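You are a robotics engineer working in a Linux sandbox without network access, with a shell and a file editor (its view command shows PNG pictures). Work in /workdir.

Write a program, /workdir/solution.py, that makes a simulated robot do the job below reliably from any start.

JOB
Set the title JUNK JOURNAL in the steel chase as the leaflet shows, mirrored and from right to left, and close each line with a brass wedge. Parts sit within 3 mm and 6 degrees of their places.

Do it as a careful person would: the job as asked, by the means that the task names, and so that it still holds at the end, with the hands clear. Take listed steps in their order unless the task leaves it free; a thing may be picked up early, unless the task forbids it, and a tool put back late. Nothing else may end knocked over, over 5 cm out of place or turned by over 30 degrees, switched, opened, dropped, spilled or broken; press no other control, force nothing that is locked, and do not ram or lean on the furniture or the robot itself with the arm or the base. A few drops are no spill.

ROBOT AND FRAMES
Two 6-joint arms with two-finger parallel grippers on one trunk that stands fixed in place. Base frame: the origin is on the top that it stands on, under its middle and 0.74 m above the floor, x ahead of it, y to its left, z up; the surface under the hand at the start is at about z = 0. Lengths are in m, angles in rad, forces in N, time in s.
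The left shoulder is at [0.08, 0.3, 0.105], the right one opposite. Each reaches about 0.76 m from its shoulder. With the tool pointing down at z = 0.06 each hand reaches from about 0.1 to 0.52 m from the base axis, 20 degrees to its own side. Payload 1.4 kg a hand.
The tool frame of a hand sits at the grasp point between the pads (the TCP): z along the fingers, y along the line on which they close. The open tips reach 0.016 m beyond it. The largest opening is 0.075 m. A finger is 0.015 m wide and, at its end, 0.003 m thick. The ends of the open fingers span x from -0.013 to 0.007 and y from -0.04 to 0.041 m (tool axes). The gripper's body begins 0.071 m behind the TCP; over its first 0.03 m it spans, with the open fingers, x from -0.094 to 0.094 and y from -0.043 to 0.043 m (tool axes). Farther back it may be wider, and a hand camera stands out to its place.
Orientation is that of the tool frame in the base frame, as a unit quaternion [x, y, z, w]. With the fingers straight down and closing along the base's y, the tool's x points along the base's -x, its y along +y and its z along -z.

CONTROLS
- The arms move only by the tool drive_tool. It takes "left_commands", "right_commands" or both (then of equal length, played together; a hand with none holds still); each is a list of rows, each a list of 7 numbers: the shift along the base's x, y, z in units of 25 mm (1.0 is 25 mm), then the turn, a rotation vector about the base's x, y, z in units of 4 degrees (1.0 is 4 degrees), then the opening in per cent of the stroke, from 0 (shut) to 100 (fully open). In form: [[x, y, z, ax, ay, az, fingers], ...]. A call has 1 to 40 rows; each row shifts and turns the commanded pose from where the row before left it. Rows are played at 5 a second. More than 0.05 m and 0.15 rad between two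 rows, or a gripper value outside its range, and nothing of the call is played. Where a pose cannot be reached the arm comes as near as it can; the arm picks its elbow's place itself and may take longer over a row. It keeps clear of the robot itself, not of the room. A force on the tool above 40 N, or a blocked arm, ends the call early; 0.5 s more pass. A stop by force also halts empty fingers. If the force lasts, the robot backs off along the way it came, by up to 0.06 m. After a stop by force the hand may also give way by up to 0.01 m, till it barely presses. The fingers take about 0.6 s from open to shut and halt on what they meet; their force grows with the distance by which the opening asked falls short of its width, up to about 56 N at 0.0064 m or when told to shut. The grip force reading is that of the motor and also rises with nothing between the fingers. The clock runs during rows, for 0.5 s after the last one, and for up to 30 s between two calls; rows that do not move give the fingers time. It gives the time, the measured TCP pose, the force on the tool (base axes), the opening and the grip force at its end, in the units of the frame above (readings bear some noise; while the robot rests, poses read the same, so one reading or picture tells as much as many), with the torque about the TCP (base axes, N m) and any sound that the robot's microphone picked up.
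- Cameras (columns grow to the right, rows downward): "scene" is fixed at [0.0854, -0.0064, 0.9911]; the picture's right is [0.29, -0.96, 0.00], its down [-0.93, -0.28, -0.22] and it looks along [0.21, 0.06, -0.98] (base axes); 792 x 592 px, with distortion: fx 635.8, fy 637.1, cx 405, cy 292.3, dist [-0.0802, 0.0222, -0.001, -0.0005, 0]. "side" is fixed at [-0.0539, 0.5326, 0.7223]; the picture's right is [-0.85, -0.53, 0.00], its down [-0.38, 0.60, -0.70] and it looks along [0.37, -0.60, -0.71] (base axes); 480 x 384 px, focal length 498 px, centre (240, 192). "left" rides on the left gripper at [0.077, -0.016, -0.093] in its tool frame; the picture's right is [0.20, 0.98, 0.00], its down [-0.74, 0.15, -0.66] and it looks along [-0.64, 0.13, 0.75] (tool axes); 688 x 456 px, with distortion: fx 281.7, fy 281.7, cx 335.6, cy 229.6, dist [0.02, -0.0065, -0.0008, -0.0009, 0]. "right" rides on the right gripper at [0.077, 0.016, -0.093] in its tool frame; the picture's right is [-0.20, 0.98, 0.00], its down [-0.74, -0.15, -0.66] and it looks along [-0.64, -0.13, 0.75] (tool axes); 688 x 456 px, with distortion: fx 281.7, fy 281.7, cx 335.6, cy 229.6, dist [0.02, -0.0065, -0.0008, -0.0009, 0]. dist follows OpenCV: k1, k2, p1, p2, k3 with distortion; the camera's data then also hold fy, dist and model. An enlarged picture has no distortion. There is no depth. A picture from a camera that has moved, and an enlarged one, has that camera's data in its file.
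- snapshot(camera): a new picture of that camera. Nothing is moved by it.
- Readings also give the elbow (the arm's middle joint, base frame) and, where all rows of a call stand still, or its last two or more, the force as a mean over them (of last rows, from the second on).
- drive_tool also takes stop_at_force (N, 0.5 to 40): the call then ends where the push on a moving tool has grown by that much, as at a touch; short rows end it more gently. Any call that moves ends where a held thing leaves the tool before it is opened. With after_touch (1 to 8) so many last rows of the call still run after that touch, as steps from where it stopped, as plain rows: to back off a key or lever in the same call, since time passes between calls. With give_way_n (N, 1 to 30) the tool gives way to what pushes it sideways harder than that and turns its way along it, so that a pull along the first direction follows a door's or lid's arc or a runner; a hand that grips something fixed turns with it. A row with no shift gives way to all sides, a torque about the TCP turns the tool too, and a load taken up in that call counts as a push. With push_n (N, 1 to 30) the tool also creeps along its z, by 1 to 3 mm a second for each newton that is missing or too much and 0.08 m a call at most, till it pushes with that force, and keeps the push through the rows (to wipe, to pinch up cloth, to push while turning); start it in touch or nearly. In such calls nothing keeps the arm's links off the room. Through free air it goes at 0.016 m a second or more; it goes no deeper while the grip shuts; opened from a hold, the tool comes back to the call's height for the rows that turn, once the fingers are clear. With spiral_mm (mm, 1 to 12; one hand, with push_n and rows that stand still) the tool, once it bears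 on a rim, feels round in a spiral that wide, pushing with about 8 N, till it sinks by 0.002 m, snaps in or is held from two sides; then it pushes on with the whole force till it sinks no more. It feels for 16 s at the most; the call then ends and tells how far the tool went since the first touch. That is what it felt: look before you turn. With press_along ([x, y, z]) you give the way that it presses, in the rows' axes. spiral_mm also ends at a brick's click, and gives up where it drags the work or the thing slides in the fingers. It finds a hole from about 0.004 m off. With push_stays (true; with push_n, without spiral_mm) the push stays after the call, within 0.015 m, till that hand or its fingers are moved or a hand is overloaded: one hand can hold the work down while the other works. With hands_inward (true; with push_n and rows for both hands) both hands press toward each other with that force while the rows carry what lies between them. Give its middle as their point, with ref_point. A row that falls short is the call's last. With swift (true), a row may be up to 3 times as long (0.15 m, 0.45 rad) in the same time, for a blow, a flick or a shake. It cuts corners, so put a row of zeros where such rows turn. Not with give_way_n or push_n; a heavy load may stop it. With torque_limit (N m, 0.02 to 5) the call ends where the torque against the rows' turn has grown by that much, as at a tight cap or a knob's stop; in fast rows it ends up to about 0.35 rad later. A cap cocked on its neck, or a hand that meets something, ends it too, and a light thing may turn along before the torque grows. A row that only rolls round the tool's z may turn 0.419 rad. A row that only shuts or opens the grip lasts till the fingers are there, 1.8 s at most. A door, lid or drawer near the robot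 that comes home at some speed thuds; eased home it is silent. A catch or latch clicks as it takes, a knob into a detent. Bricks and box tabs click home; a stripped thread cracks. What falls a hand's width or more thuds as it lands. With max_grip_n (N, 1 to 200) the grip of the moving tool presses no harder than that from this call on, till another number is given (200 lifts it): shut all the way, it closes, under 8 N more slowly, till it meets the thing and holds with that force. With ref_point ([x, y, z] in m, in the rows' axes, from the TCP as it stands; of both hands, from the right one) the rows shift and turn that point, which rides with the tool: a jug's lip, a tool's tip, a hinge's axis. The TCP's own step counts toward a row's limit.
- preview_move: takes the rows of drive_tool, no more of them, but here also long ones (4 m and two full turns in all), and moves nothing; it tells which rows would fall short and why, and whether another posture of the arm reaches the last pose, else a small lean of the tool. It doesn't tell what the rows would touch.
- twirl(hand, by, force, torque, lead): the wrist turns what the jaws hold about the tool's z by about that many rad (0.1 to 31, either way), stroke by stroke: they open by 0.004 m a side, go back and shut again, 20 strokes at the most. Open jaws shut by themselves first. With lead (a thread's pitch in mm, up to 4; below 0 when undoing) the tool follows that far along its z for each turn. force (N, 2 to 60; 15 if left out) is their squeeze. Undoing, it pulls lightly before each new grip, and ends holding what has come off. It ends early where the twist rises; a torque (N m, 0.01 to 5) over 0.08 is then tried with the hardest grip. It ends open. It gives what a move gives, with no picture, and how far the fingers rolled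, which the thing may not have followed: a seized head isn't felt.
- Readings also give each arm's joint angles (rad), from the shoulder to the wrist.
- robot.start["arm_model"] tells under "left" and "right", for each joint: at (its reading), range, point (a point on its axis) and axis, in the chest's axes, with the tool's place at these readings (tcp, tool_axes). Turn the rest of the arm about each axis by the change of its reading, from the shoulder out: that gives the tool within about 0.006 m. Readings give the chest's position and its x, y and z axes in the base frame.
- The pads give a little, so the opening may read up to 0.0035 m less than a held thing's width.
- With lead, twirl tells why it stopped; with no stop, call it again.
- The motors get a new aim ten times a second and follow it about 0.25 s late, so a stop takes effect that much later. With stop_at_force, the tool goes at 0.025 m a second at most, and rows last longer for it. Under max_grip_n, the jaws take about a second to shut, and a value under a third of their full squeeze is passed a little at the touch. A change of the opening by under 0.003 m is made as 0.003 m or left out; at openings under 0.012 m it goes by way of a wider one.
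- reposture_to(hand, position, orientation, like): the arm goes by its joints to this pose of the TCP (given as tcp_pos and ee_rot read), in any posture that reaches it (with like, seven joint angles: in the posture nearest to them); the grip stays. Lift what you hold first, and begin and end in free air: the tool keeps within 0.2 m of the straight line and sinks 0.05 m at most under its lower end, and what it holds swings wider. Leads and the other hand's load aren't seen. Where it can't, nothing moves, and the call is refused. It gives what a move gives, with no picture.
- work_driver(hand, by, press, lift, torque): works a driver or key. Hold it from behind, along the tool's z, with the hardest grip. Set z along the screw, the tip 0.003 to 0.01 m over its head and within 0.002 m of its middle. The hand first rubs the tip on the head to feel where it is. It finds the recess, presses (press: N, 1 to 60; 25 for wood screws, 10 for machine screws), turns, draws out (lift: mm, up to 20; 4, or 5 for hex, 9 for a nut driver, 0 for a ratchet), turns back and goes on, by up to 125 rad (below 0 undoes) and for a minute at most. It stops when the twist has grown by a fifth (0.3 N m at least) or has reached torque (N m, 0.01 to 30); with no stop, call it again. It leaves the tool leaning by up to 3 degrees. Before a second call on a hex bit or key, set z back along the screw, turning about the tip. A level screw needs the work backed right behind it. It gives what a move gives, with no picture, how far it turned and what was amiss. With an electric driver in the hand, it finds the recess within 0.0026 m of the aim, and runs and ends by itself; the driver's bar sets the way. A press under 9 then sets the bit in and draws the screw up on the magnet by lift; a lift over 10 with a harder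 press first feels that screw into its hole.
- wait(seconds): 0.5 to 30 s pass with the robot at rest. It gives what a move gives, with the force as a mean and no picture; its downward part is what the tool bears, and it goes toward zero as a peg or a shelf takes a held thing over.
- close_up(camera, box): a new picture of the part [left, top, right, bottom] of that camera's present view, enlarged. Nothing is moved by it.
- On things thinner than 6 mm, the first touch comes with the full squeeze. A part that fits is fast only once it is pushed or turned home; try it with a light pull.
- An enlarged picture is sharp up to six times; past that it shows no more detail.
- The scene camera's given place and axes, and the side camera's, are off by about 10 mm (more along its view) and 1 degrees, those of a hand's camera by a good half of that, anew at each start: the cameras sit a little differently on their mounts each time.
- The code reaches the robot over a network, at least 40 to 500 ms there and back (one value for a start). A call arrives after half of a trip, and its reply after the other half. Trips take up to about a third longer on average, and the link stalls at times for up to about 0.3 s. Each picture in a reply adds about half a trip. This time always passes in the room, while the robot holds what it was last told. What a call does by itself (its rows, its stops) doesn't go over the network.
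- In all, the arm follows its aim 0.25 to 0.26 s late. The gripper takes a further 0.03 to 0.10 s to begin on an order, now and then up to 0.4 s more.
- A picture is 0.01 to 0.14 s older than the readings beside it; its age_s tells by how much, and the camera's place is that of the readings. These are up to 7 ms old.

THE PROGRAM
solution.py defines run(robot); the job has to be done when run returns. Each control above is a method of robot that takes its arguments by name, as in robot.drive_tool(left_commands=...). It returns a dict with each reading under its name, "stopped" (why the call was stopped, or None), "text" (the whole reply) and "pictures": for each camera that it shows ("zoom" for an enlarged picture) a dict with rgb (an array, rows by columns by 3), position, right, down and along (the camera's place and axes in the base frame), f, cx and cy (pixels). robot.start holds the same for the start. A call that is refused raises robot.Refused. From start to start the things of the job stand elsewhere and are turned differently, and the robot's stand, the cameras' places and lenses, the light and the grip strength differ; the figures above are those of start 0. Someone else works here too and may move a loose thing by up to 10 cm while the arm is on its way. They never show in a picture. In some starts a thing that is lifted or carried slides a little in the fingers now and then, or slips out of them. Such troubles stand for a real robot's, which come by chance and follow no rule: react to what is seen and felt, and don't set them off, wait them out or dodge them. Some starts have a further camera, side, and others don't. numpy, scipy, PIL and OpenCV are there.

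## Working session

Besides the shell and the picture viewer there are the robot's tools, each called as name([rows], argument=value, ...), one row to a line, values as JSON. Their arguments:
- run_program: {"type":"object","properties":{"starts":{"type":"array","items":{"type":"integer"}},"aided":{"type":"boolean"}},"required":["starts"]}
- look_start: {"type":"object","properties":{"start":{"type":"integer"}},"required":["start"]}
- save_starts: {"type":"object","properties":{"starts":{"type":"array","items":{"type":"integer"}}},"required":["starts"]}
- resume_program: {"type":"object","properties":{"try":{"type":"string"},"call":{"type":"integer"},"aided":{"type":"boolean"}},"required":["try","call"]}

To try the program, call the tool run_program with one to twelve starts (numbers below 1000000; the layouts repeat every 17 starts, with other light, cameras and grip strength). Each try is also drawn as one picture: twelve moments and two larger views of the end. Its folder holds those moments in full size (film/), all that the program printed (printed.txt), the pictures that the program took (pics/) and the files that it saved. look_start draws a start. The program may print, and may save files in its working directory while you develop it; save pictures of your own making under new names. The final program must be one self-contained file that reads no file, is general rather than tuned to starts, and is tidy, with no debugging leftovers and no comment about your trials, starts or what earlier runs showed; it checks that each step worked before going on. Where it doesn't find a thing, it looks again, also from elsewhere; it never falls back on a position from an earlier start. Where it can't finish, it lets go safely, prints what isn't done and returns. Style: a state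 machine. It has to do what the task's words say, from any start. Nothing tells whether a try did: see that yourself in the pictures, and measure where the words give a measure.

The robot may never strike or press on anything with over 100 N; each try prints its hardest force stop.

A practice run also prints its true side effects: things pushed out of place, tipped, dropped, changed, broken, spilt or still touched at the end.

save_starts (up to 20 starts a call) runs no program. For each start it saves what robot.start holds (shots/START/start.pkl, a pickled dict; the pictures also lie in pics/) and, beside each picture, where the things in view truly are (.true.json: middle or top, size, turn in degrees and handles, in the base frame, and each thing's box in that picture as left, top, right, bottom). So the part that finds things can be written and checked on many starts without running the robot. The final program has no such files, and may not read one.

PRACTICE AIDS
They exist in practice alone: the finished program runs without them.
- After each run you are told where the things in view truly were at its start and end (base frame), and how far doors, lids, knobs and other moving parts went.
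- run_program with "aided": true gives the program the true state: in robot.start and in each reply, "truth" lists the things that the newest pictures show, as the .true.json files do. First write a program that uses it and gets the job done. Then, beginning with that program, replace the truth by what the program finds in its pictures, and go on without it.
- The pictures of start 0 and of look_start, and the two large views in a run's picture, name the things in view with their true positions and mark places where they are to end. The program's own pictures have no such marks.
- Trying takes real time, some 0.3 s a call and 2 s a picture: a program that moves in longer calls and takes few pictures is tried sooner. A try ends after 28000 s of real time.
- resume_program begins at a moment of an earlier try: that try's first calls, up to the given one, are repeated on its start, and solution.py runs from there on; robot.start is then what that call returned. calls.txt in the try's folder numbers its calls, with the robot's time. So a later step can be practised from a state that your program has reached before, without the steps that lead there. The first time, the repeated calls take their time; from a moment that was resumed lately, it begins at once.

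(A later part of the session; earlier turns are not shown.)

```bash
cd /workdir && ls && cat build.sh && cat src/10_head.py src/20_shapes.py
```

```text
__pycache__
build.sh
cal.pkl
dbg.py
dev.py
f1.py
f2.py
f3.py
glyph_imgs.pkl
glyphs.pkl
k1.py
kin.py
l1.py
layout.py
meas.py
meas2.py
p1.py
pics
runs
shots
solution.py
src
start0
survey.py
survey2.py
t1.py
t2.py
t3.py
t4.py
t5.py
t6.py
t7.py
typeset.py
v1.py
v2.py
v3.py
v4.py
vis0.py
zooms.pkl
#!/bin/bash
cd /workdir; cat src/*.py > typeset.py
"""Sets JUNK JOURNAL in the chase, mirrored and from right to left, and wedges both lines."""
from collections import Counter, namedtuple
from dataclasses import dataclass
from itertools import product

import cv2
import numpy as np
from numpy.linalg import inv, norm
from scipy.spatial.transform import Rotation

MM = 1e-3
DEG = np.pi / 180
X, Y, Z = np.eye(3)

# The job, in the chase's frame: x runs against the lines, y is the letters' "up", z = 0 is the table.
WEDGE = "W"
CHASE_SIZE = np.array([209.2, 124.2, 16]) * MM
RIM = CHASE_SIZE[2]
FLOOR = 8 * MM
SLOT_WIDTH = 27.4 * MM
Line = namedtuple("Line", "text y half_length")
LINES = (Line("JUNK", 30 * MM, 47.75 * MM), Line("JOURNAL", -30 * MM, 79.5 * MM))
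WIDTH = dict(J=15.95 * MM, U=19.55 * MM, N=21.9 * MM, K=20.75 * MM, O=23.05 * MM,
             R=18.35 * MM, A=24.35 * MM, L=17.1 * MM, W=14 * MM)
DEPTH = 25.35 * MM
BODY = 21.7 * MM
RELIEF = 1.55 * MM
SYMMETRIC = "NOW"


# ---------------------------------------------------------------- poses

def pose(shift=(0, 0, 0), turn=(0, 0, 0)):
    """The 4x4 pose with this position and rotation vector."""
    T = np.eye(4)
    T[:3, :3] = cv2.Rodrigues(np.array(turn, float))[0]
    T[:3, 3] = shift
    return T


def nudge(six):
    return pose(six[:3], six[3:])


def six_of(T):
    return np.r_[T[:3, 3], Rotation.from_matrix(T[:3, :3]).as_rotvec()]


def carry(T, points):
    return np.asarray(points) @ T[:3, :3].T + T[:3, 3]


def yaw_of(T):
    return np.arctan2(T[1, 0] - T[0, 1], T[0, 0] + T[1, 1])


def tilt_of(T):
    return np.arccos(np.clip(T[2, 2], -1, 1))


def upright(T, z=0.0):
    return pose([T[0, 3], T[1, 3], z], Z * yaw_of(T))


def wrap(angle):
    return (angle + np.pi) % (2 * np.pi) - np.pi


def unit(v):
    return v / np.maximum(norm(v, axis=-1, keepdims=True), 1e-12)


# ---------------------------------------------------------------- shapes

def arc(x, y, rx, ry, first, last):
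    angles = np.linspace(first, last, 2 + abs(last - first) // 12) * DEG
    return list(zip(x + rx * np.cos(angles), y + ry * np.sin(angles)))


# Outlines of the mirrored letters, 23 units high: the outer ring first, then the hole.
GLYPH_UNIT = 0.993 * MM
GLYPHS = dict(
    J=[[(-6.8, 11.5), *arc(0, -4.7, 6.8, 6.8, 180, 360), (6.8, -2.8), (2.6, -2.8),
        *arc(0, -4.7, 2.6, 2.6, 360, 180), (-2.6, 11.5)]],
    U=[[(-8.6, 11.5), *arc(0, -2.9, 8.6, 8.6, 180, 360), (8.6, 11.5), (4.4, 11.5),
        *arc(0, -2.9, 4.4, 4.4, 360, 180), (-4.4, 11.5)]],
    N=[[(-9.75, 11.5), (-9.75, -11.5), (-5, -11.5), (5.55, 4.4), (5.55, -11.5), (9.75, -11.5),
        (9.75, 11.5), (5, 11.5), (-5.55, -4.4), (-5.55, 11.5)]],
    K=[[(9.2, 11.5), (5, 11.5), (5, 1.6), (-3.6, 11.5), (-9.2, 11.5), (-1.2, 2.2), (-9.2, -11.5),
        (-4.3, -11.5), (1.7, -1.2), (5, -5), (5, -11.5), (9.2, -11.5)]],
    O=[arc(0, 0, 10.35, 11.5, 0, 348), arc(0, 0, 6.15, 7.3, 348, 0)],
    R=[[(8.05, 11.5), *arc(-0.8, 4.25, 7.25, 7.25, 90, 248), (-8.05, -11.5), (-3.3, -11.5), (1.2, -3),
        (3.85, -3), (3.85, -11.5), (8.05, -11.5)],
       [(3.85, 1.2), *arc(-0.8, 4.25, 3.05, 3.05, 270, 90), (3.85, 7.3)]],
    A=[[(-2.6, 11.5), (-11.05, -11.5), (-6.65, -11.5), (-5, -7), (5, -7), (6.65, -11.5), (11.05, -11.5),
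        (2.6, 11.5)],
       [(0, 6.6), (3.45, -2.8), (-3.45, -2.8)]],
    L=[[(7.35, 11.5), (3.15, 11.5), (3.15, -7.3), (-7.35, -7.3), (-7.35, -11.5), (7.35, -11.5)]])

# Points on edges, the edges' directions, and the way to their warm or bright side (zero: either).
Outline = namedtuple("Outline", "points along side")


def trace(corners, spacing, closed=True):
    """Evenly spaced points on a polyline and its direction at each."""
    corners = np.array([*corners, corners[0]] if closed else corners, float)
    legs = np.diff(corners, axis=0)
    ends = np.r_[0, np.cumsum(norm(legs, axis=1))]
    count = max(1, round(ends[-1] / spacing))
    way = (np.arange(count) + 0.5) / count * ends[-1]
    leg = np.searchsorted(ends, way) - 1
    along = unit(legs)[leg]
    return corners[leg] + along * (way - ends[leg])[:, None], along


def stack(pieces):
    return [np.concatenate(column) for column in zip(*pieces)]


def rectangle(x, y, half_x, half_y, z):
    return [(x + i * half_x, y + j * half_y, z) for i, j in ((-1, -1), (1, -1), (1, 1), (-1, 1))]


class PartShape:
    """A letter block or a wedge; its frame is in the middle of its foot."""
    cue = "warmth"
    grain = 0.9 * MM
    level = BODY

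    def __init__(self, kind):
        self.kind = kind
        half = WIDTH[kind] / 2
        self.size = np.array([2 * half, DEPTH, BODY + (kind != WEDGE) * RELIEF])
        flank = [(half, 0), (half, BODY)]
        if kind == WEDGE:
            flank = [(half - 2 * MM, 0), (half, 5 * MM), (half, BODY)]
        profile = np.array([(x, 0, z) for x, z in flank] + [(-x, 0, z) for x, z in flank[::-1]])
        following = np.roll(profile, -1, axis=0)
        normals = unit(np.cross(following - profile, Y)) * -1
        edges = []
        for k, (a, b) in enumerate(zip(profile, following)):
            out = Y * DEPTH / 2
            edges += [(a + out, b + out, normals[k], Y), (a - out, b - out, normals[k], -Y),
                      (a - out, a + out, normals[k], normals[k - 1])]
        pieces = []
        for a, b, first, second in edges:
            points, along = trace([a, b], 1.2 * MM, closed=False)
            pieces.append((points, along, np.tile([first, second], (len(points), 1, 1))))
        self.points, self.along, self.faces = stack(pieces)
        self.glyph = stack([trace([(x * GLYPH_UNIT, y * GLYPH_UNIT, BODY) for x, y in ring], MM)
                            for ring in GLYPHS[kind]]) if kind != WEDGE else None

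    def outline(self, eye):
        facing = np.einsum("nfk,nk->nf", self.faces, unit(eye - self.points)) > 0.03
        shown = facing.any(axis=1)
        is_border = ~facing.all(axis=1) & (self.kind != WEDGE)
        side = (Z * BODY / 2 - self.points) * is_border[:, None]
        pieces = [(self.points[shown], self.along[shown], side[shown])]
        if self.glyph and unit(eye - Z * BODY)[2] > 0.2:
            points, along = self.glyph
            outward = np.cross(along, Z)
            is_far = np.sum(outward * (eye - points), axis=1) < 0
            pieces.append((points + np.outer(is_far, Z * RELIEF), along, outward))
        return Outline(*stack(pieces))


class FixedShape:
    """A thing whose edges look the same from wherever it is seen."""
    cue = "brightness"

    def __init__(self, edges, grain, level):
        self.edges, self.grain, self.level = edges, grain, level

    def outline(self, eye):
        return self.edges


def chase_shape():
    points, along = trace(rectangle(0, 0, *CHASE_SIZE[:2] / 2, RIM), 4 * MM)
    pieces = [(points, along, 0 * along)]
    for line in LINES:
        points, along = trace(rectangle(0, line.y, line.half_length, SLOT_WIDTH / 2, RIM), 2.5 * MM)
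        pieces.append((points, along, np.cross(along, Z)))
    return FixedShape(Outline(*stack(pieces)), 2 * MM, RIM)


SHAPES = {kind: PartShape(kind) for kind in WIDTH}
CHASE = chase_shape()
```

```bash
cd /workdir && cat src/30_view.py src/40_chain.py
```

```text
# ---------------------------------------------------------------- finding shapes in pictures

# A shape, its pose, the share of its visible edges that the picture confirms, and the share visible.
Match = namedtuple("Match", "shape T support seen")


def cue_of(rgb, cue):
    if cue == "warmth":
        return 6 * (rgb[..., 0] - rgb[..., 2]) / (rgb.sum(axis=-1) + 300)
    return np.log(rgb.mean(axis=-1) + 20)


def reported_pose(picture):
    T = pose(picture["position"])
    axes = np.array([picture["right"], picture["down"], picture["along"]]).T
    T[:3, :3] = Rotation.from_matrix(axes).as_matrix()
    return T


class View:
    """A picture taken from the pose T. Things in `blockers` (pose, size) and `masks` hide edges."""

    def __init__(self, picture, T, blockers=()):
        self.rgb = cv2.GaussianBlur(picture["rgb"].astype(np.float32), (0, 0), 0.7)
        self.size = np.array(self.rgb.shape[1::-1])
        self.focal = np.array([picture["f"], picture.get("fy", picture["f"])])
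        self.centre = np.array([picture["cx"], picture["cy"]]) - 0.5
        self.distortion = picture.get("dist")
        self.T = T
        self.masked = np.zeros(self.rgb.shape[:2], np.uint8)
        self.blockers = blockers

    @property
    def eye(self):
        return self.T[:3, 3]

    def project(self, points):
        local = (np.asarray(points) - self.eye) @ self.T[:3, :3]
        x, y = np.moveaxis(local[..., :2] / np.maximum(local[..., 2:], 5 * MM), -1, 0)
        if self.distortion is not None:
            k1, k2, p1, p2, k3 = self.distortion
            r = np.minimum(x * x + y * y, 3)
            gain = 1 + r * (k1 + r * (k2 + r * k3))
            x, y = (x * gain + 2 * p1 * x * y + p2 * (r + 2 * x * x),
                    y * gain + 2 * p2 * x * y + p1 * (r + 2 * y * y))
        return np.stack([x, y], axis=-1) * self.focal + self.centre

    def pixels_per_metre(self, point):
        return self.focal[0] / max((point - self.eye) @ self.T[:3, 2], 0.02)

    @staticmethod
    def sample(image, pixels):
        return cv2.remap(image, np.clip(pixels, -9, 9999).astype(np.float32), None, cv2.INTER_LINEAR,
                         borderMode=cv2.BORDER_REPLICATE)

    def shows(self, points, margin=3):
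        pixels = self.project(points)
        inside = np.all((pixels > margin) & (pixels < self.size - 1 - margin), axis=-1)
        column, row = np.moveaxis(np.clip(pixels, 0, self.size - 1).astype(int), -1, 0)
        return inside & (self.masked[row, column] == 0)

    def mask(self, corners):
        """Hides what lies behind a convex body."""
        hull = cv2.convexHull(np.clip(self.project(corners), -9999, 9999).astype(np.int32))
        cv2.fillConvexPoly(self.masked, hull, 1)
        cv2.polylines(self.masked, [hull], True, 1, int(3 + 1.2 * MM * self.focal[0] / 0.13))

    def unblocked(self, points):
        clear = np.ones(len(points), bool)
        for T, size in self.blockers:
            start = carry(inv(T), points) - Z * size[2] / 2
            ray = carry(inv(T), self.eye) - Z * size[2] / 2 - start + 1e-9
            ends = np.array([(-size / 2 - start) / ray, (size / 2 - start) / ray])
            clear &= ends.max(axis=0).min(axis=1) < np.maximum(ends.min(axis=0).max(axis=1), 0.01)
        return clear

    def edges_of(self, shape, T):
        """The visible edges of a shape at the pose T, in the base frame."""
        points, along, side = shape.outline(carry(inv(T), self.eye))
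        points = carry(T, points)
        keep = self.shows(points) & self.unblocked(points)
        return Outline(points[keep], along[keep] @ T[:3, :3].T, side[keep] @ T[:3, :3].T)

    def flatten(self, plane, half, grain):
        """The picture laid on a plane: a square of 2 * half + 1 cells about its origin."""
        steps = np.arange(-half, half + 1) * grain
        grid = carry(plane, np.stack([*np.meshgrid(steps, steps), np.zeros((len(steps),) * 2)], axis=-1))
        blur = 0.4 * grain * self.pixels_per_metre(plane[:3, 3])
        rgb = cv2.GaussianBlur(self.rgb, (0, 0), blur) if blur > 0.6 else self.rgb
        return self.sample(rgb, self.project(grid)), self.shows(grid, 1)


def edge_fields(rgb, valid, cue):
    """Per cell the slope of the cue and the doubled direction of any colour edge, both saturating."""
    def slopes(image):
        image = cv2.GaussianBlur(image, (0, 0), 0.8)
        return [cv2.Sobel(image, cv2.CV_32F, *order) / 8 for order in ((1, 0), (0, 1))]

    signed = np.dstack(slopes(cue_of(rgb, cue)))
    signed /= np.sqrt(np.sum(signed ** 2, axis=2, keepdims=True) + 0.08 ** 2)
    gx, gy = slopes(colour_contrast(np.log(rgb + 20)))
    doubled = np.dstack([np.sum(gx * gx - gy * gy, axis=2), np.sum(2 * gx * gy, axis=2)])
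    doubled /= np.sum(gx * gx + gy * gy, axis=2, keepdims=True) + 3 * 0.035 ** 2
    return (np.dstack([signed, doubled]) * valid[..., None]).astype(np.float32)


def colour_contrast(rgb):
    """Stresses differences of hue over those of brightness."""
    mean = rgb.mean(axis=-1, keepdims=True)
    return mean + 2.5 * (rgb - mean)


def search(view, guesses, radius, plane=None, grain=None):
    """Slides each guess (shape, pose) along a plane. Returns (score, shape, pose), the best first."""
    shape, T = guesses[0]
    grain = grain or shape.grain
    if plane is None:
        plane = pose(carry(T, Z * shape.level))
    to_plane = inv(plane)
    eye = carry(to_plane, view.eye)

    def cells(points):
        local = carry(to_plane, points)
        return (eye + (local - eye) * eye[2] / (eye[2] - local[:, 2:]))[:, :2] / grain

    drawings = []
    for shape, T in guesses:
        points, along, side = shape.outline(carry(inv(T), view.eye))
        keep = view.unblocked(carry(T, points)) | (radius > 20 * MM)
        points, along, side = points[keep], along[keep], side[keep]
        at = cells(carry(T, points))
        normal = unit(cells(carry(T, points + 1e-4 * along)) - at)[:, ::-1] * [1, -1]
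        sign = np.sign(np.sum(normal * (cells(carry(T, points + 1e-3 * side)) - at), axis=1))[:, None]
        doubled = np.c_[normal[:, 0] ** 2 - normal[:, 1] ** 2, 2 * normal[:, 0] * normal[:, 1]]
        weights = np.c_[0.75 * sign * normal, (1 - 0.75 * abs(sign)) * doubled] / (len(at) + 10)
        drawings.append((np.round(at).astype(int), weights))
    reach = int(radius / grain)
    half = min(max(np.abs(at).max(initial=1) for at, _ in drawings), 200)
    fields = edge_fields(*view.flatten(plane, half + reach, grain), shape.cue)
    results = []
    for (shape, T), (at, weights) in zip(guesses, drawings):
        kernel = np.zeros((2 * half + 1, 2 * half + 1, 4), np.float32)
        np.add.at(kernel, tuple(np.clip(at + half, 0, 2 * half).T[::-1]), weights)
        _, score, _, cell = cv2.minMaxLoc(cv2.matchTemplate(fields, kernel, cv2.TM_CCORR))
        shift = plane[:3, :2] @ (np.array(cell) - reach) * grain
        results.append((score, shape, pose(shift) @ T))
    return sorted(results, key=lambda result: -result[0])


def nearest_edges(view, edges, cue, reach):
    """For each model point the pixel of the likeliest edge across it, the normal, and if there is one."""
    pixels = view.project(edges.points)
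    tangent = unit(view.project(edges.points + 1e-4 * edges.along) - pixels)
    normal = tangent[:, ::-1] * [1, -1]
    sign = np.sign(np.sum(normal * (view.project(edges.points + 1e-3 * edges.side) - pixels), axis=1))
    steps = np.arange(-reach - 3, reach + 3.01, 0.5)
    across = pixels[:, None] + steps[:, None] * normal[:, None]
    profile = sum(view.sample(view.rgb, across + k * tangent[:, None]) for k in (-1.5, 0, 1.5)) / 3
    change = (profile[:, 6:-2] - profile[:, 2:-6]) / (profile.mean(axis=1, keepdims=True) + 20)
    strength = norm(colour_contrast(change), axis=2) / 3 ** 0.5
    level = cue_of(profile, cue)
    agreement = np.clip(sign[:, None] * (level[:, 8:] - level[:, :-8]) / 0.12, 0, 1)
    agreement[sign == 0] = 1
    steps = steps[4:-4]
    is_peak = (strength[:, 1:-1] >= strength[:, :-2]) & (strength[:, 1:-1] > strength[:, 2:])
    merit = (np.sqrt(strength) * agreement * np.exp(-0.7 * (steps / reach) ** 2))[:, 1:-1] * is_peak
    rows, best = np.arange(len(pixels)), merit.argmax(axis=1) + 1
    before, peak, after = (strength[rows, best + k] for k in (-1, 0, 1))
    offset = steps[best] + 0.25 * (before - after) / np.minimum(before - 2 * peak + after, -1e-6)
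    found = (merit.max(axis=1) > 0) & (peak * agreement[rows, best] > 0.05)
    return pixels + np.clip(offset, -99, 99)[:, None] * normal, normal, found


def refine(view, shape, T, spread, prior=None):
    """Fits a shape's edges to the picture's, held to the prior pose with these standard deviations."""
    prior = T if prior is None else prior
    stiffness = np.diag(np.asarray(spread, float) ** -2)
    scale = view.pixels_per_metre(carry(T, Z * shape.level))
    finest = max(2.0, 0.4 * MM * scale)
    for reach in np.geomspace(max(2.5 * shape.grain * scale, 4), finest, 5).tolist() + [finest]:
        edges = view.edges_of(shape, T)
        if len(edges.points) < 12:
            return Match(shape, T, 0.0, 0.0)
        targets, normal, found = nearest_edges(view, edges, shape.cue, reach)
        points = carry(inv(T), edges.points)
        for _ in range(4):
            error = np.sum((view.project(carry(T, points)) - targets) * normal, axis=1)
            to_camera = inv(view.T) @ T
            local = carry(to_camera, points)
            slope = np.c_[normal, -np.sum(normal * local[:, :2], axis=1) / local[:, 2]]
            slope = slope * view.focal[0] / local[:, 2:] @ to_camera[:3, :3]
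            jacobian = np.c_[slope, np.cross(points, slope)]
            weight = found / (1 + (error / (0.4 * reach)) ** 2) ** 2 / (0.5 * reach) ** 2
            information = jacobian.T @ (jacobian * weight[:, None])
            pull = jacobian.T @ (weight * error) + stiffness @ six_of(inv(prior) @ T)
            T = T @ nudge(-np.linalg.solve(information + stiffness, pull))
    seen = len(points) / len(shape.outline(carry(inv(T), view.eye)).points)
    return Match(shape, T, np.mean(found & (np.abs(error) < 0.6 * finest)), seen)


def locate(view, guesses, radius, spread, tries=3, **options):
    """The best refined match among the guesses."""
    best = search(view, guesses, radius, **options)[:tries]
    return max((refine(view, shape, T, spread) for _, shape, T in best), key=merit_of)


def merit_of(match):
    return match.support * min(1, match.seen / 0.25)


def turns_of(shape, T, degrees):
    return [(shape, pose(T[:3, 3], Z * angle * DEG) @ pose(-T[:3, 3]) @ T) for angle in degrees]


def zoom_box(view, point, half):
    """The box of a whole picture that shows `half` metres above and below a point."""
    reach = view.size / view.size[1] * half * view.pixels_per_metre(point)
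    reach = np.clip(reach, view.size / 12, view.size / 2)
    middle = np.clip(view.project(point), reach, view.size - reach)
    return [int(v) for v in (*(middle - reach), *(middle + reach))]


# ---------------------------------------------------------------- the arm's geometry

JOINTS = [0, 1, 3, 4, 5, 6]

# The hand in its tool frame. A finger is a flat plate with a chisel tip; it widens toward -x, and
# the camera looks at it from +x. Its y is counted from the pad.
PAD = np.array([(6.3, 0, 16), (-6.7, 0, 15.5), (-43.2, 0, -40), (6.3, 0, -40)]) * MM
FINGER_BACK = np.array([(6.6, 3, 15), (6.8, 7.6, -11.5), (6.7, 20.7, -43)]) * MM
FINGER_ROOT = np.array([(7, 0, -66), (7, 26, -66), (7, 26, -53), (-57, 26, -66), (-57, 0, -66)]) * MM
HAND_BODY = np.array([(-92, 45, -71), (-92, -45, -71), (8, 50, -66), (8, -50, -66), (94, 28, -90),
                      (94, -28, -90), (78, 28, -76), (78, -28, -76), (45, 0, -88)]) * MM
FULL_OPENING = 75 * MM


def both_fingers(points, opening):
    return [(points + Y * opening / 2) * [1, sign, 1] for sign in (1, -1)]


def finger_shape():
    """The outline of the fully open fingers as their camera sees it."""
    pieces = []
    for corners, bright, spacing in ((PAD[:3], -Y, 2.5 * MM), (FINGER_BACK, Y, 2 * MM),
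                                     ([PAD[0], PAD[0] + Y * 2.4 * MM], Z, 0.4 * MM)):
        for finger, sign in zip(both_fingers(np.array(corners), FULL_OPENING), (1, -1)):
            points, along = trace(finger, spacing, closed=False)
            pieces.append((points, along, np.tile(bright * [1, sign, 1], (len(points), 1))))
    return FixedShape(Outline(*stack(pieces)), 1 * MM, 0)


FINGERS = finger_shape()


def turned(axis, angle):
    return cv2.Rodrigues(axis * angle)[0]


def cross(a, b):
    return np.array([a[1] * b[2] - a[2] * b[1], a[2] * b[0] - a[0] * b[2], a[0] * b[1] - a[1] * b[0]])


def angle_about(axis, u, v):
    return np.arctan2(axis @ cross(u, v), u @ v - (axis @ u) * (axis @ v))


class Chain:
    """Kinematics of an arm: a swivel, three parallel hinges, and two wrist axes that meet."""

    def __init__(self, model, chest):
        self.home = np.array(model["at"])[JOINTS]
        self.low, self.high = np.array(model["range"])[JOINTS].T
        self.points = np.array(model["point"])[JOINTS] + chest
        self.axes = unit(np.array(model["axis"], float)[JOINTS])
        self.tool = pose(np.array(model["tcp"]) + chest)
        self.tool[:3, :3] = Rotation.from_matrix(np.array(model["tool_axes"]).T).as_matrix()
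        self.wrist = self.points[5] + self.axes[5] * (self.axes[5] @ (self.points[4] - self.points[5]))
        self.wrist_in_tool = carry(inv(self.tool), self.wrist)

    def forward(self, joints):
        T = np.eye(4)
        for axis, point, angle in zip(self.axes, self.points, joints - self.home):
            step = pose(turn=axis * angle)
            step[:3, 3] = point - step[:3, :3] @ point
            T = T @ step
        return T @ self.tool

    def inverse(self, T):
        """The joint angles for a tool pose, limits aside; None if it is too far away."""
        swivel, hinge, _, _, bend, roll = self.axes
        foot, shoulder, elbow, knuckle = self.points[:4]
        wrist = carry(T, self.wrist_in_tool) - foot
        first = angle_about(swivel, self.wrist - foot, wrist)
        back = turned(swivel, -first)
        wrist, rest = back @ wrist + foot, back @ T[:3, :3] @ self.tool[:3, :3].T
        pitch = angle_about(hinge, bend, cross(hinge, rest @ roll) * (bend @ cross(hinge, roll)))
        rest = turned(hinge, -pitch) @ rest
        fifth = angle_about(bend, roll, rest @ roll)
        sixth = angle_about(roll, bend, turned(bend, -fifth) @ rest @ bend)
        span = wrist - turned(hinge, pitch) @ (self.wrist - knuckle) - shoulder
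        upper, fore = elbow - shoulder, knuckle - elbow
        cosine = (span @ span - upper @ upper - fore @ fore) / (2 * norm(upper) * norm(fore))
        if abs(cosine) > 0.98:
            return None
        bent = angle_about(hinge, upper, fore)
        third = np.copysign(np.arccos(cosine), bent) - bent
        second = angle_about(hinge, upper + turned(hinge, third) @ fore, span)
        joints = self.home + [first, second, third, pitch - second - third, fifth, sixth]
        middle = (self.low + self.high) / 2
        return middle + wrap(joints - middle)

    def slack(self, joints):
        return np.min(np.minimum(joints - self.low, self.high - joints))
```

```bash
cd /workdir && cat src/50_arm.py src/60_plan.py
```

```text
# ---------------------------------------------------------------- driving and calibrating the arms

SIDES = ("left", "right")
DEAD_BAND = np.array([5, 12, 9, 5, 7, 5]) * 1e-3
TRAVEL_HEIGHT = 58 * MM


class Interrupted(Exception):
    """A move ended before its last row."""


class Calibration:
    """A Kalman filter for each arm's joint offsets and camera mount, and for the chase's place."""
    CHASE = slice(24, 27)

    def __init__(self):
        arm = [0.015] * 3 + [0.035] * 3 + [0.8 * MM] * 3 + [0.004] * 3
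        self.state = np.zeros(27)
        self.covariance = np.diag(np.square(arm + arm + [0.0] * 3))

    def offsets(self, side):
        return self.state[12 * SIDES.index(side):][:6]

    def mount(self, side):
        return nudge(self.state[12 * SIDES.index(side):][6:12])

    @property
    def chase(self):
        x, y, yaw = self.state[self.CHASE]
        return pose([x, y, 0], Z * yaw)

    def put_chase(self, T, doubt):
        self.state[self.CHASE] = T[0, 3], T[1, 3], yaw_of(T)
        self.covariance[self.CHASE] = self.covariance[:, self.CHASE] = 0
        self.covariance[self.CHASE, self.CHASE] = np.diag(np.square([doubt, doubt, 2 * doubt]))

    def update(self, residual, noise):
        """Moves the state so that residual() shrinks, unless it is too far off to be believed."""
        prior = self.state.copy()
        for _ in range(2):
            here, error, columns = self.state, residual(), []
            for step in np.eye(len(prior)) * 1e-6:
                self.state = here + step
                columns.append((residual() - error) / 1e-6)
            jacobian = np.array(columns).T
            spread = jacobian @ self.covariance @ jacobian.T + np.diag(np.square(noise))
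            surprise = jacobian @ (here - prior) - error
            gain = self.covariance @ jacobian.T @ inv(spread)
            self.state = prior + gain @ surprise
        if surprise @ inv(spread) @ surprise > 50:
            self.state = prior
            return False
        self.covariance -= gain @ spread @ gain.T
        self.covariance += np.diag(np.square(([5e-4] * 6 + [0] * 6) * 2 + [0.2 * MM, 0.2 * MM, 5e-4]))
        return True


class Arm:
    """One arm. All poses are true tool poses as far as the calibration knows them."""

    def __init__(self, robot, side, calibration):
        self.robot, self.side, self.calibration = robot, side, calibration
        self.chain = Chain(robot.start["arm_model"][side], np.array(robot.start["chest position"]))
        self.reading = robot.start
        self.command = self.joints
        self.lag = np.zeros(6)
        self.grip = self.opening
        self.bracket = inv(self.chain.tool) @ reported_pose(robot.start["pictures"][side])
        self.lens = View(robot.start["pictures"][side], np.eye(4))
        self.is_calibrated = False

    @property
    def joints(self):
        return np.array(self.reading[self.side + "_joint angles"])[JOINTS]

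    @property
    def opening(self):
        return self.reading[self.side + "_opening"]

    @property
    def tool(self):
        return self.chain.forward(self.joints + self.calibration.offsets(self.side))

    @property
    def camera(self):
        return self.tool @ self.bracket @ self.calibration.mount(self.side)

    def solve(self, T):
        """The joint readings at which the tool has the pose T; None if it is out of reach."""
        joints = self.chain.inverse(T)
        if joints is None:
            return None
        joints = joints - self.calibration.offsets(self.side)
        return joints if self.chain.slack(joints) > 0.02 else None

    def play(self, path, **options):
        """Sends joint waypoints as rows, one waypoint a row."""
        poses = [self.chain.forward(joints) for joints in [self.command, *path]]
        rows = [np.r_[(b[:3, 3] - a[:3, 3]) / 0.025, six_of(b @ inv(a))[3:] / (4 * DEG),
                      np.clip(100 * self.grip / FULL_OPENING, 0, 100)].tolist()
                for a, b in zip(poses, poses[1:])]
        for first in range(0, len(rows), 40):
            rows_by_name = {self.side + "_commands": rows[first:first + 40]}
            self.reading = self.robot.drive_tool(**rows_by_name, **options)
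            if self.reading["stopped"] or "out of reach" in self.reading["text"]:
                self.command, self.lag = self.joints, np.zeros(6)
                raise Interrupted(self.reading["stopped"] or "out of reach")
        self.command = path[-1]

    def ramp(self, start, end, stride):
        a, b = self.chain.forward(start), self.chain.forward(end)
        step = six_of(inv(a) @ b)
        length = max(norm(step[:3]), 0.22 * norm(step[3:]), 0.25 * np.abs(end - start).max())
        return np.linspace(start, end, int(length / stride) + 2)[1:]

    def reach(self, T):
        joints = self.solve(T)
        if joints is None:
            raise Interrupted("out of reach")
        return joints

    def move(self, T, stride=10 * MM, **options):
        """A short move. Each joint is led by its dead band, so that the tool keeps to the line."""
        start, end = self.joints, self.reach(T)
        lead = self.lag + 0.8 * DEAD_BAND * np.clip((end - start) / 2e-3, -1, 1)
        self.play([start + lead, *(self.ramp(start, end, stride) + lead)], **options)

    def settle(self, T, tolerance=0.5 * MM, rounds=3):
        """Comes to rest at a near pose: a dying wobble frees the joints from their friction."""
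        goal = self.reach(T)
        wobble = np.repeat([1.35, -1.25, 1.1, -1.0, 0.85, -0.7, 0.5, 0], 2)
        for _ in range(rounds):
            signs = np.where(goal < self.joints, -1, 1)
            aim = goal + self.lag
            path = self.ramp(self.command, aim, 8 * MM)[:-1]
            self.play([*path, *(aim + np.outer(wobble, signs * DEAD_BAND))])
            self.lag = np.clip(self.lag + 0.8 * (goal - self.joints), -0.03, 0.03)
            if norm(self.tool[:3, 3] - T[:3, 3]) < tolerance:
                break

    def set_grip(self, opening, **options):
        self.grip = opening
        self.play([self.command] * 4, **options)

    def look(self, point=None, half=32 * MM, blockers=()):
        """A picture from the hand's camera: the whole of it, or a close-up of a point."""
        if point is None:
            picture = self.robot.snapshot(camera=self.side)["pictures"][self.side]
        else:
            self.lens.T = self.camera
            box = zoom_box(self.lens, point, half)
            picture = self.robot.close_up(camera=self.side, box=box)["pictures"]["zoom"]
        view = View(picture, self.camera, blockers)
        tip = np.r_[PAD, FINGER_BACK[:2], PAD[1:2] + Y * 3 * MM]
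        root = np.r_[PAD[2:], FINGER_BACK[1:], FINGER_ROOT]
        for body in [*both_fingers(tip, self.opening), *both_fingers(root, self.opening), HAND_BODY[:4]]:
            view.mask(carry(self.tool, body))
        return view

    def find_fingers(self):
        """Corrects the camera's place on the hand by where it sees the open fingers."""
        view = View(self.robot.snapshot(camera=self.side)["pictures"][self.side], self.bracket)
        guesses = [(FINGERS, pose(unit(view.eye) * k * MM)) for k in range(-24, 25, 2)]
        across = pose(-view.eye) @ view.T
        match = locate(view, guesses, 20 * MM, [7 * MM] * 3 + [0.012] * 3, plane=across)
        if match.support > 0.65:
            self.bracket = inv(match.T) @ self.bracket
        return match.support > 0.65

    def learn_from_chase(self, T):
        """Takes in that the camera sees the chase at T."""
        seen = inv(self.camera) @ T

        def residual():
            return six_of(inv(self.tool) @ self.calibration.chase @ inv(self.camera @ seen) @ self.tool)

        return self.calibration.update(residual, [1.2 * MM] * 3 + [0.4 * DEG] * 3)

    def learn_from_table(self, T):
        """Takes in that the camera sees a part at T which stands upright on the table."""
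        seen = inv(self.camera) @ T
        self.calibration.update(lambda: (self.camera @ seen)[2, [0, 1, 3]], [DEG, DEG, 1.5 * MM])


# ---------------------------------------------------------------- planning

HAND_DOWN = pose(turn=Y * np.pi)
HALF_TURN = pose(turn=Z * np.pi)
GRASP_DEPTH = 11.5 * MM
LEAFLET_SLOPE = 0.6
# The turns that lay a part on its foot, on each of its four sides, and on its face.
RESTS = [pose(turn=turn * np.pi / 2) for turn in (0 * X, X, -X, Y, -Y, 2 * Y)]

Place = namedtuple("Place", "kind line T")
# `hold` is the tool's pose in the part's frame, and `start` the part's pose that it is meant for.
Plan = namedtuple("Plan", "cost arm part start hold width opening goal is_final")


def resting(kind, rest):
    """A part's pose when it lies like that at the origin of a level surface, and the box around it."""
    size = SHAPES[kind].size
    box = np.abs(rest[:3, :3]) @ size
    return pose(Z * box[2] / 2) @ rest @ pose(-Z * size[2] / 2), box


@dataclass(eq=False)
class Part:
    kind: str
    T: np.ndarray

    @property
    def shape(self):
        return SHAPES[self.kind]

    @property
    def box(self):
        return self.T, self.shape.size

    @property
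    def centre(self):
        return carry(self.T, Z * BODY / 2)

    @property
    def rest(self):
        return int(np.argmax([rest[2, :3] @ self.T[2, :3] for rest in RESTS]))


def places_of(line):
    """The parts' places in the chase's frame: side by side, the line centred in its slot."""
    kinds, gap = line.text + WEDGE, 0.2 * MM
    edge = (sum(WIDTH[kind] + gap for kind in kinds) - gap) / 2
    for kind in kinds:
        yield Place(kind, line, pose([edge - WIDTH[kind] / 2, line.y, FLOOR]))
        edge -= WIDTH[kind] + gap


PLACES = [place for line in LINES for place in places_of(line)]


def raised(T, height):
    return pose(Z * height) @ T


def lowest(T, points):
    return carry(T, points)[:, 2].min()


def pad_below(T, level):
    """The corners of the piece of a pad that is lower than a level, for the tool pose T."""
    pad = carry(T, PAD)
    cuts = [a + (b - a) * np.clip((level - a[2]) / max(b[2] - a[2], 1e-6), 0, 0.4)
            for a, b in (pad[[1, 2]], pad[[0, 3]])]
    return np.array([pad[0], pad[1], *cuts])


def holds_for(kind, rest):
    """Tool poses on a resting part: (hold, the width between the pads, cost, fit for the chase)."""
    lying, box = resting(kind, RESTS[rest])
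    leans = range(-30, 31, 10) if rest == 0 else range(-60, 61, 10)
    for quarter, lean in product(range(4), leans):
        hold = pose(turn=Z * quarter * np.pi / 2) @ HAND_DOWN @ pose(turn=Y * lean * DEG)
        top = BODY if rest == 0 else box[2]
        hold[2, 3] = max(top - GRASP_DEPTH - (rest > 0) * 4 * MM, 3 * MM) - lowest(hold, PAD)
        along = quarter % 2
        pad = pad_below(hold, top)[:, along]
        tip = pad[:2].mean()
        hold[along, 3] = -(tip + pad.mean()) / 2
        for_chase = rest == 0 and along == 0
        if for_chase:
            hold[0, 3] = min(hold[0, 3], box[0] / 2 - pad.max())
        off_centre = abs(hold[along, 3] + tip) / box[along]
        cost = (3 if rest == 0 else 0.5) * (lean * DEG) ** 2 + 4 * max(0, off_centre - 0.15)
        yield inv(lying) @ hold, box[1 - along], cost, for_chase


def distance_to_box(points, T, size):
    """How far points lie beside a box; those above it count as far away."""
    local = carry(inv(T), points) - Z * size[2] / 2
    beside = np.abs(local) - size / 2
    distance = norm(np.maximum(beside, 0), axis=1) + np.minimum(beside.max(axis=1), 0)
    top = carry(T, Z * size[2] / 2)[2] + np.abs(T[2, :3]) @ size / 2
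    return np.min(distance[points[:, 2] < top + 1 * MM], initial=1)


class Planner:
    """Chooses grasps and paths that keep the hands off the leaflets, the posts and other things."""
    FAR_EDGE = 0.47

    def __init__(self, arms):
        self.arms = arms
        self.posts = [(np.zeros(2), 0.055, 0.07), (np.zeros(2), 0.03, 0.3)]
        self.posts += [(arm.chain.points[0, :2], 0.058, 0.17) for arm in arms]
        self.bulk = np.vstack([HAND_BODY, *both_fingers(FINGER_ROOT, 40 * MM)])

    def room(self, arm, T, far_edge):
        """The hand's least distance from the leaflets and posts, and the way that leads off them."""
        wrist = carry(T, arm.chain.wrist_in_tool)
        outward = unit((wrist - arm.chain.points[0]) * [1, 1, 0])
        points = np.vstack([carry(T, np.r_[self.bulk, PAD]), wrist + 0.09 * outward - 0.03 * Z])
        gaps = [(np.min(far_edge + LEAFLET_SLOPE * points[:, 2] - points[:, 0]), -X)]
        for centre, radius, height in self.posts:
            away = points[points[:, 2] < height, :2] - centre
            if len(away):
                gaps.append((norm(away, axis=1).min() - radius, np.r_[unit(T[:2, 3] - centre), 0]))
        return min(gaps, key=lambda gap: gap[0])

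    def above(self, T):
        """The tool pose over T from which it is safe to travel with a part in the hand."""
        return raised(T, max(0, TRAVEL_HEIGHT - lowest(T, np.r_[self.bulk, PAD])))

    def cost(self, arm, T):
        """How awkward it is to work at a tool pose; infinite if it can't be done."""
        if lowest(T, self.bulk) < 28 * MM or lowest(T, PAD) < 2 * MM:
            return np.inf
        postures = [arm.solve(T), arm.solve(self.above(T))]
        if any(joints is None for joints in postures):
            return np.inf
        slack = min(map(arm.chain.slack, postures))
        gap, _ = self.room(arm, T, max(self.FAR_EDGE, T[0, 3] + 0.035))
        if slack < 0.05 or gap < -8 * MM:
            return np.inf
        return 6 * max(0, 0.15 - slack) + 100 * max(0, 15 * MM - gap)

    def opening_for(self, T, width, boxes):
        """The widest opening with which the fingers come down beside other things, and its cost."""
        pad = pad_below(T, lowest(T, PAD) + 15 * MM)
        outline = carry(inv(T), np.vstack([trace(pad, 3 * MM)[0], pad]))
        boxes = [box for box in boxes if norm(box[0][:2, 3] - T[:2, 3]) < 0.14 + norm(box[1]) / 2]
        if any(distance_to_box(carry(T, self.bulk) - 8 * MM * Z, *box) < 0.03 for box in boxes):
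            return width, np.inf
        for play in (8 * MM, 6 * MM, 4 * MM, 2.5 * MM):
            fingers = np.vstack([np.vstack(both_fingers(outline + Y * thick, width + 2 * play))
                                 for thick in (0, 5 * MM)])
            gap = min((distance_to_box(carry(T, fingers), *box) for box in boxes), default=1)
            if gap > play / 2:
                break
        return width + 2 * play, 50 * (8 * MM - play) + 600 * max(0, 1 * MM - gap)

    def plans(self, part, goal, boxes, spots):
        """Ways to bring a part to its goal, or else to a spot from which it is easier to do."""
        starts = [part.T, part.T @ HALF_TURN] if part.kind in SYMMETRIC else [part.T]
        picks = []
        for arm, start in product(self.arms, starts):
            for hold, width, cost, for_chase in holds_for(part.kind, Part(part.kind, start).rest):
                cost += self.cost(arm, start @ hold)
                if cost < np.inf:
                    opening, squeeze = self.opening_for(start @ hold, width, boxes)
                    picks.append(Plan(cost + squeeze, arm, part, start, hold, width, opening, goal, for_chase))
        plans = [pick._replace(cost=pick.cost + self.cost(pick.arm, goal @ pick.hold))
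                 for pick in picks if pick.is_final]
        if min((plan.cost for plan in plans), default=np.inf) > 2.5:
            plans += self.detours(part, picks, goal, spots)
        return [plan for plan in plans if plan.cost < np.inf]

    def detours(self, part, picks, goal, spots):
        """Plans that put the part down again: turned, nearer to an arm, or tipped toward upright."""
        puts = sorted(((cost + self.cost(arm, goal @ hold), arm, hold) for arm in self.arms
                       for hold, _, cost, for_chase in holds_for(part.kind, 0) if for_chase),
                      key=lambda put: put[0])[:4]
        for rest in RESTS[1:5] if part.rest == 5 else RESTS[:1]:
            lying, _ = resting(part.kind, rest)
            able = sorted((pick for pick in picks if lowest(lying @ pick.hold, self.bulk) > 28 * MM),
                          key=lambda pick: pick.cost)[:8]
            for spot, yaw in product(spots, np.arange(12) * 30 * DEG):
                stop = pose(spot, Z * yaw) @ lying
                onward = 2.5 + 2 * (norm(spot - part.T[:3, 3]) + norm(spot - goal[:3, 3]))
                if part.rest < 5:
                    onward += min(cost + self.cost(arm, stop @ hold) for cost, arm, hold in puts)
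                for pick in able if onward < np.inf else ():
                    yield pick._replace(cost=pick.cost + onward + self.cost(pick.arm, stop @ pick.hold),
                                        goal=stop, is_final=False)

    def route(self, arm, T):
        """Waypoints from where the arm is to T, bent around whatever the plain way would come near."""
        path = arm.ramp(arm.joints, arm.reach(T), 20 * MM)
        waypoints = [arm.command]
        for k, joints in enumerate(path[:-1]):
            between = arm.chain.forward(joints + arm.calibration.offsets(arm.side))
            gap, way = self.room(arm, between, self.FAR_EDGE)
            freedom = min(k + 1, len(path) - 1 - k) * 25 * MM
            bent = arm.solve(self.above(pose(way * np.clip(15 * MM - gap, 0, freedom)) @ between))
            waypoints.append((joints if bent is None else bent) + arm.lag)
        waypoints.append(path[-1] + arm.lag)
        return [joints for a, b in zip(waypoints, waypoints[1:]) for joints in arm.ramp(a, b, 30 * MM)]
```

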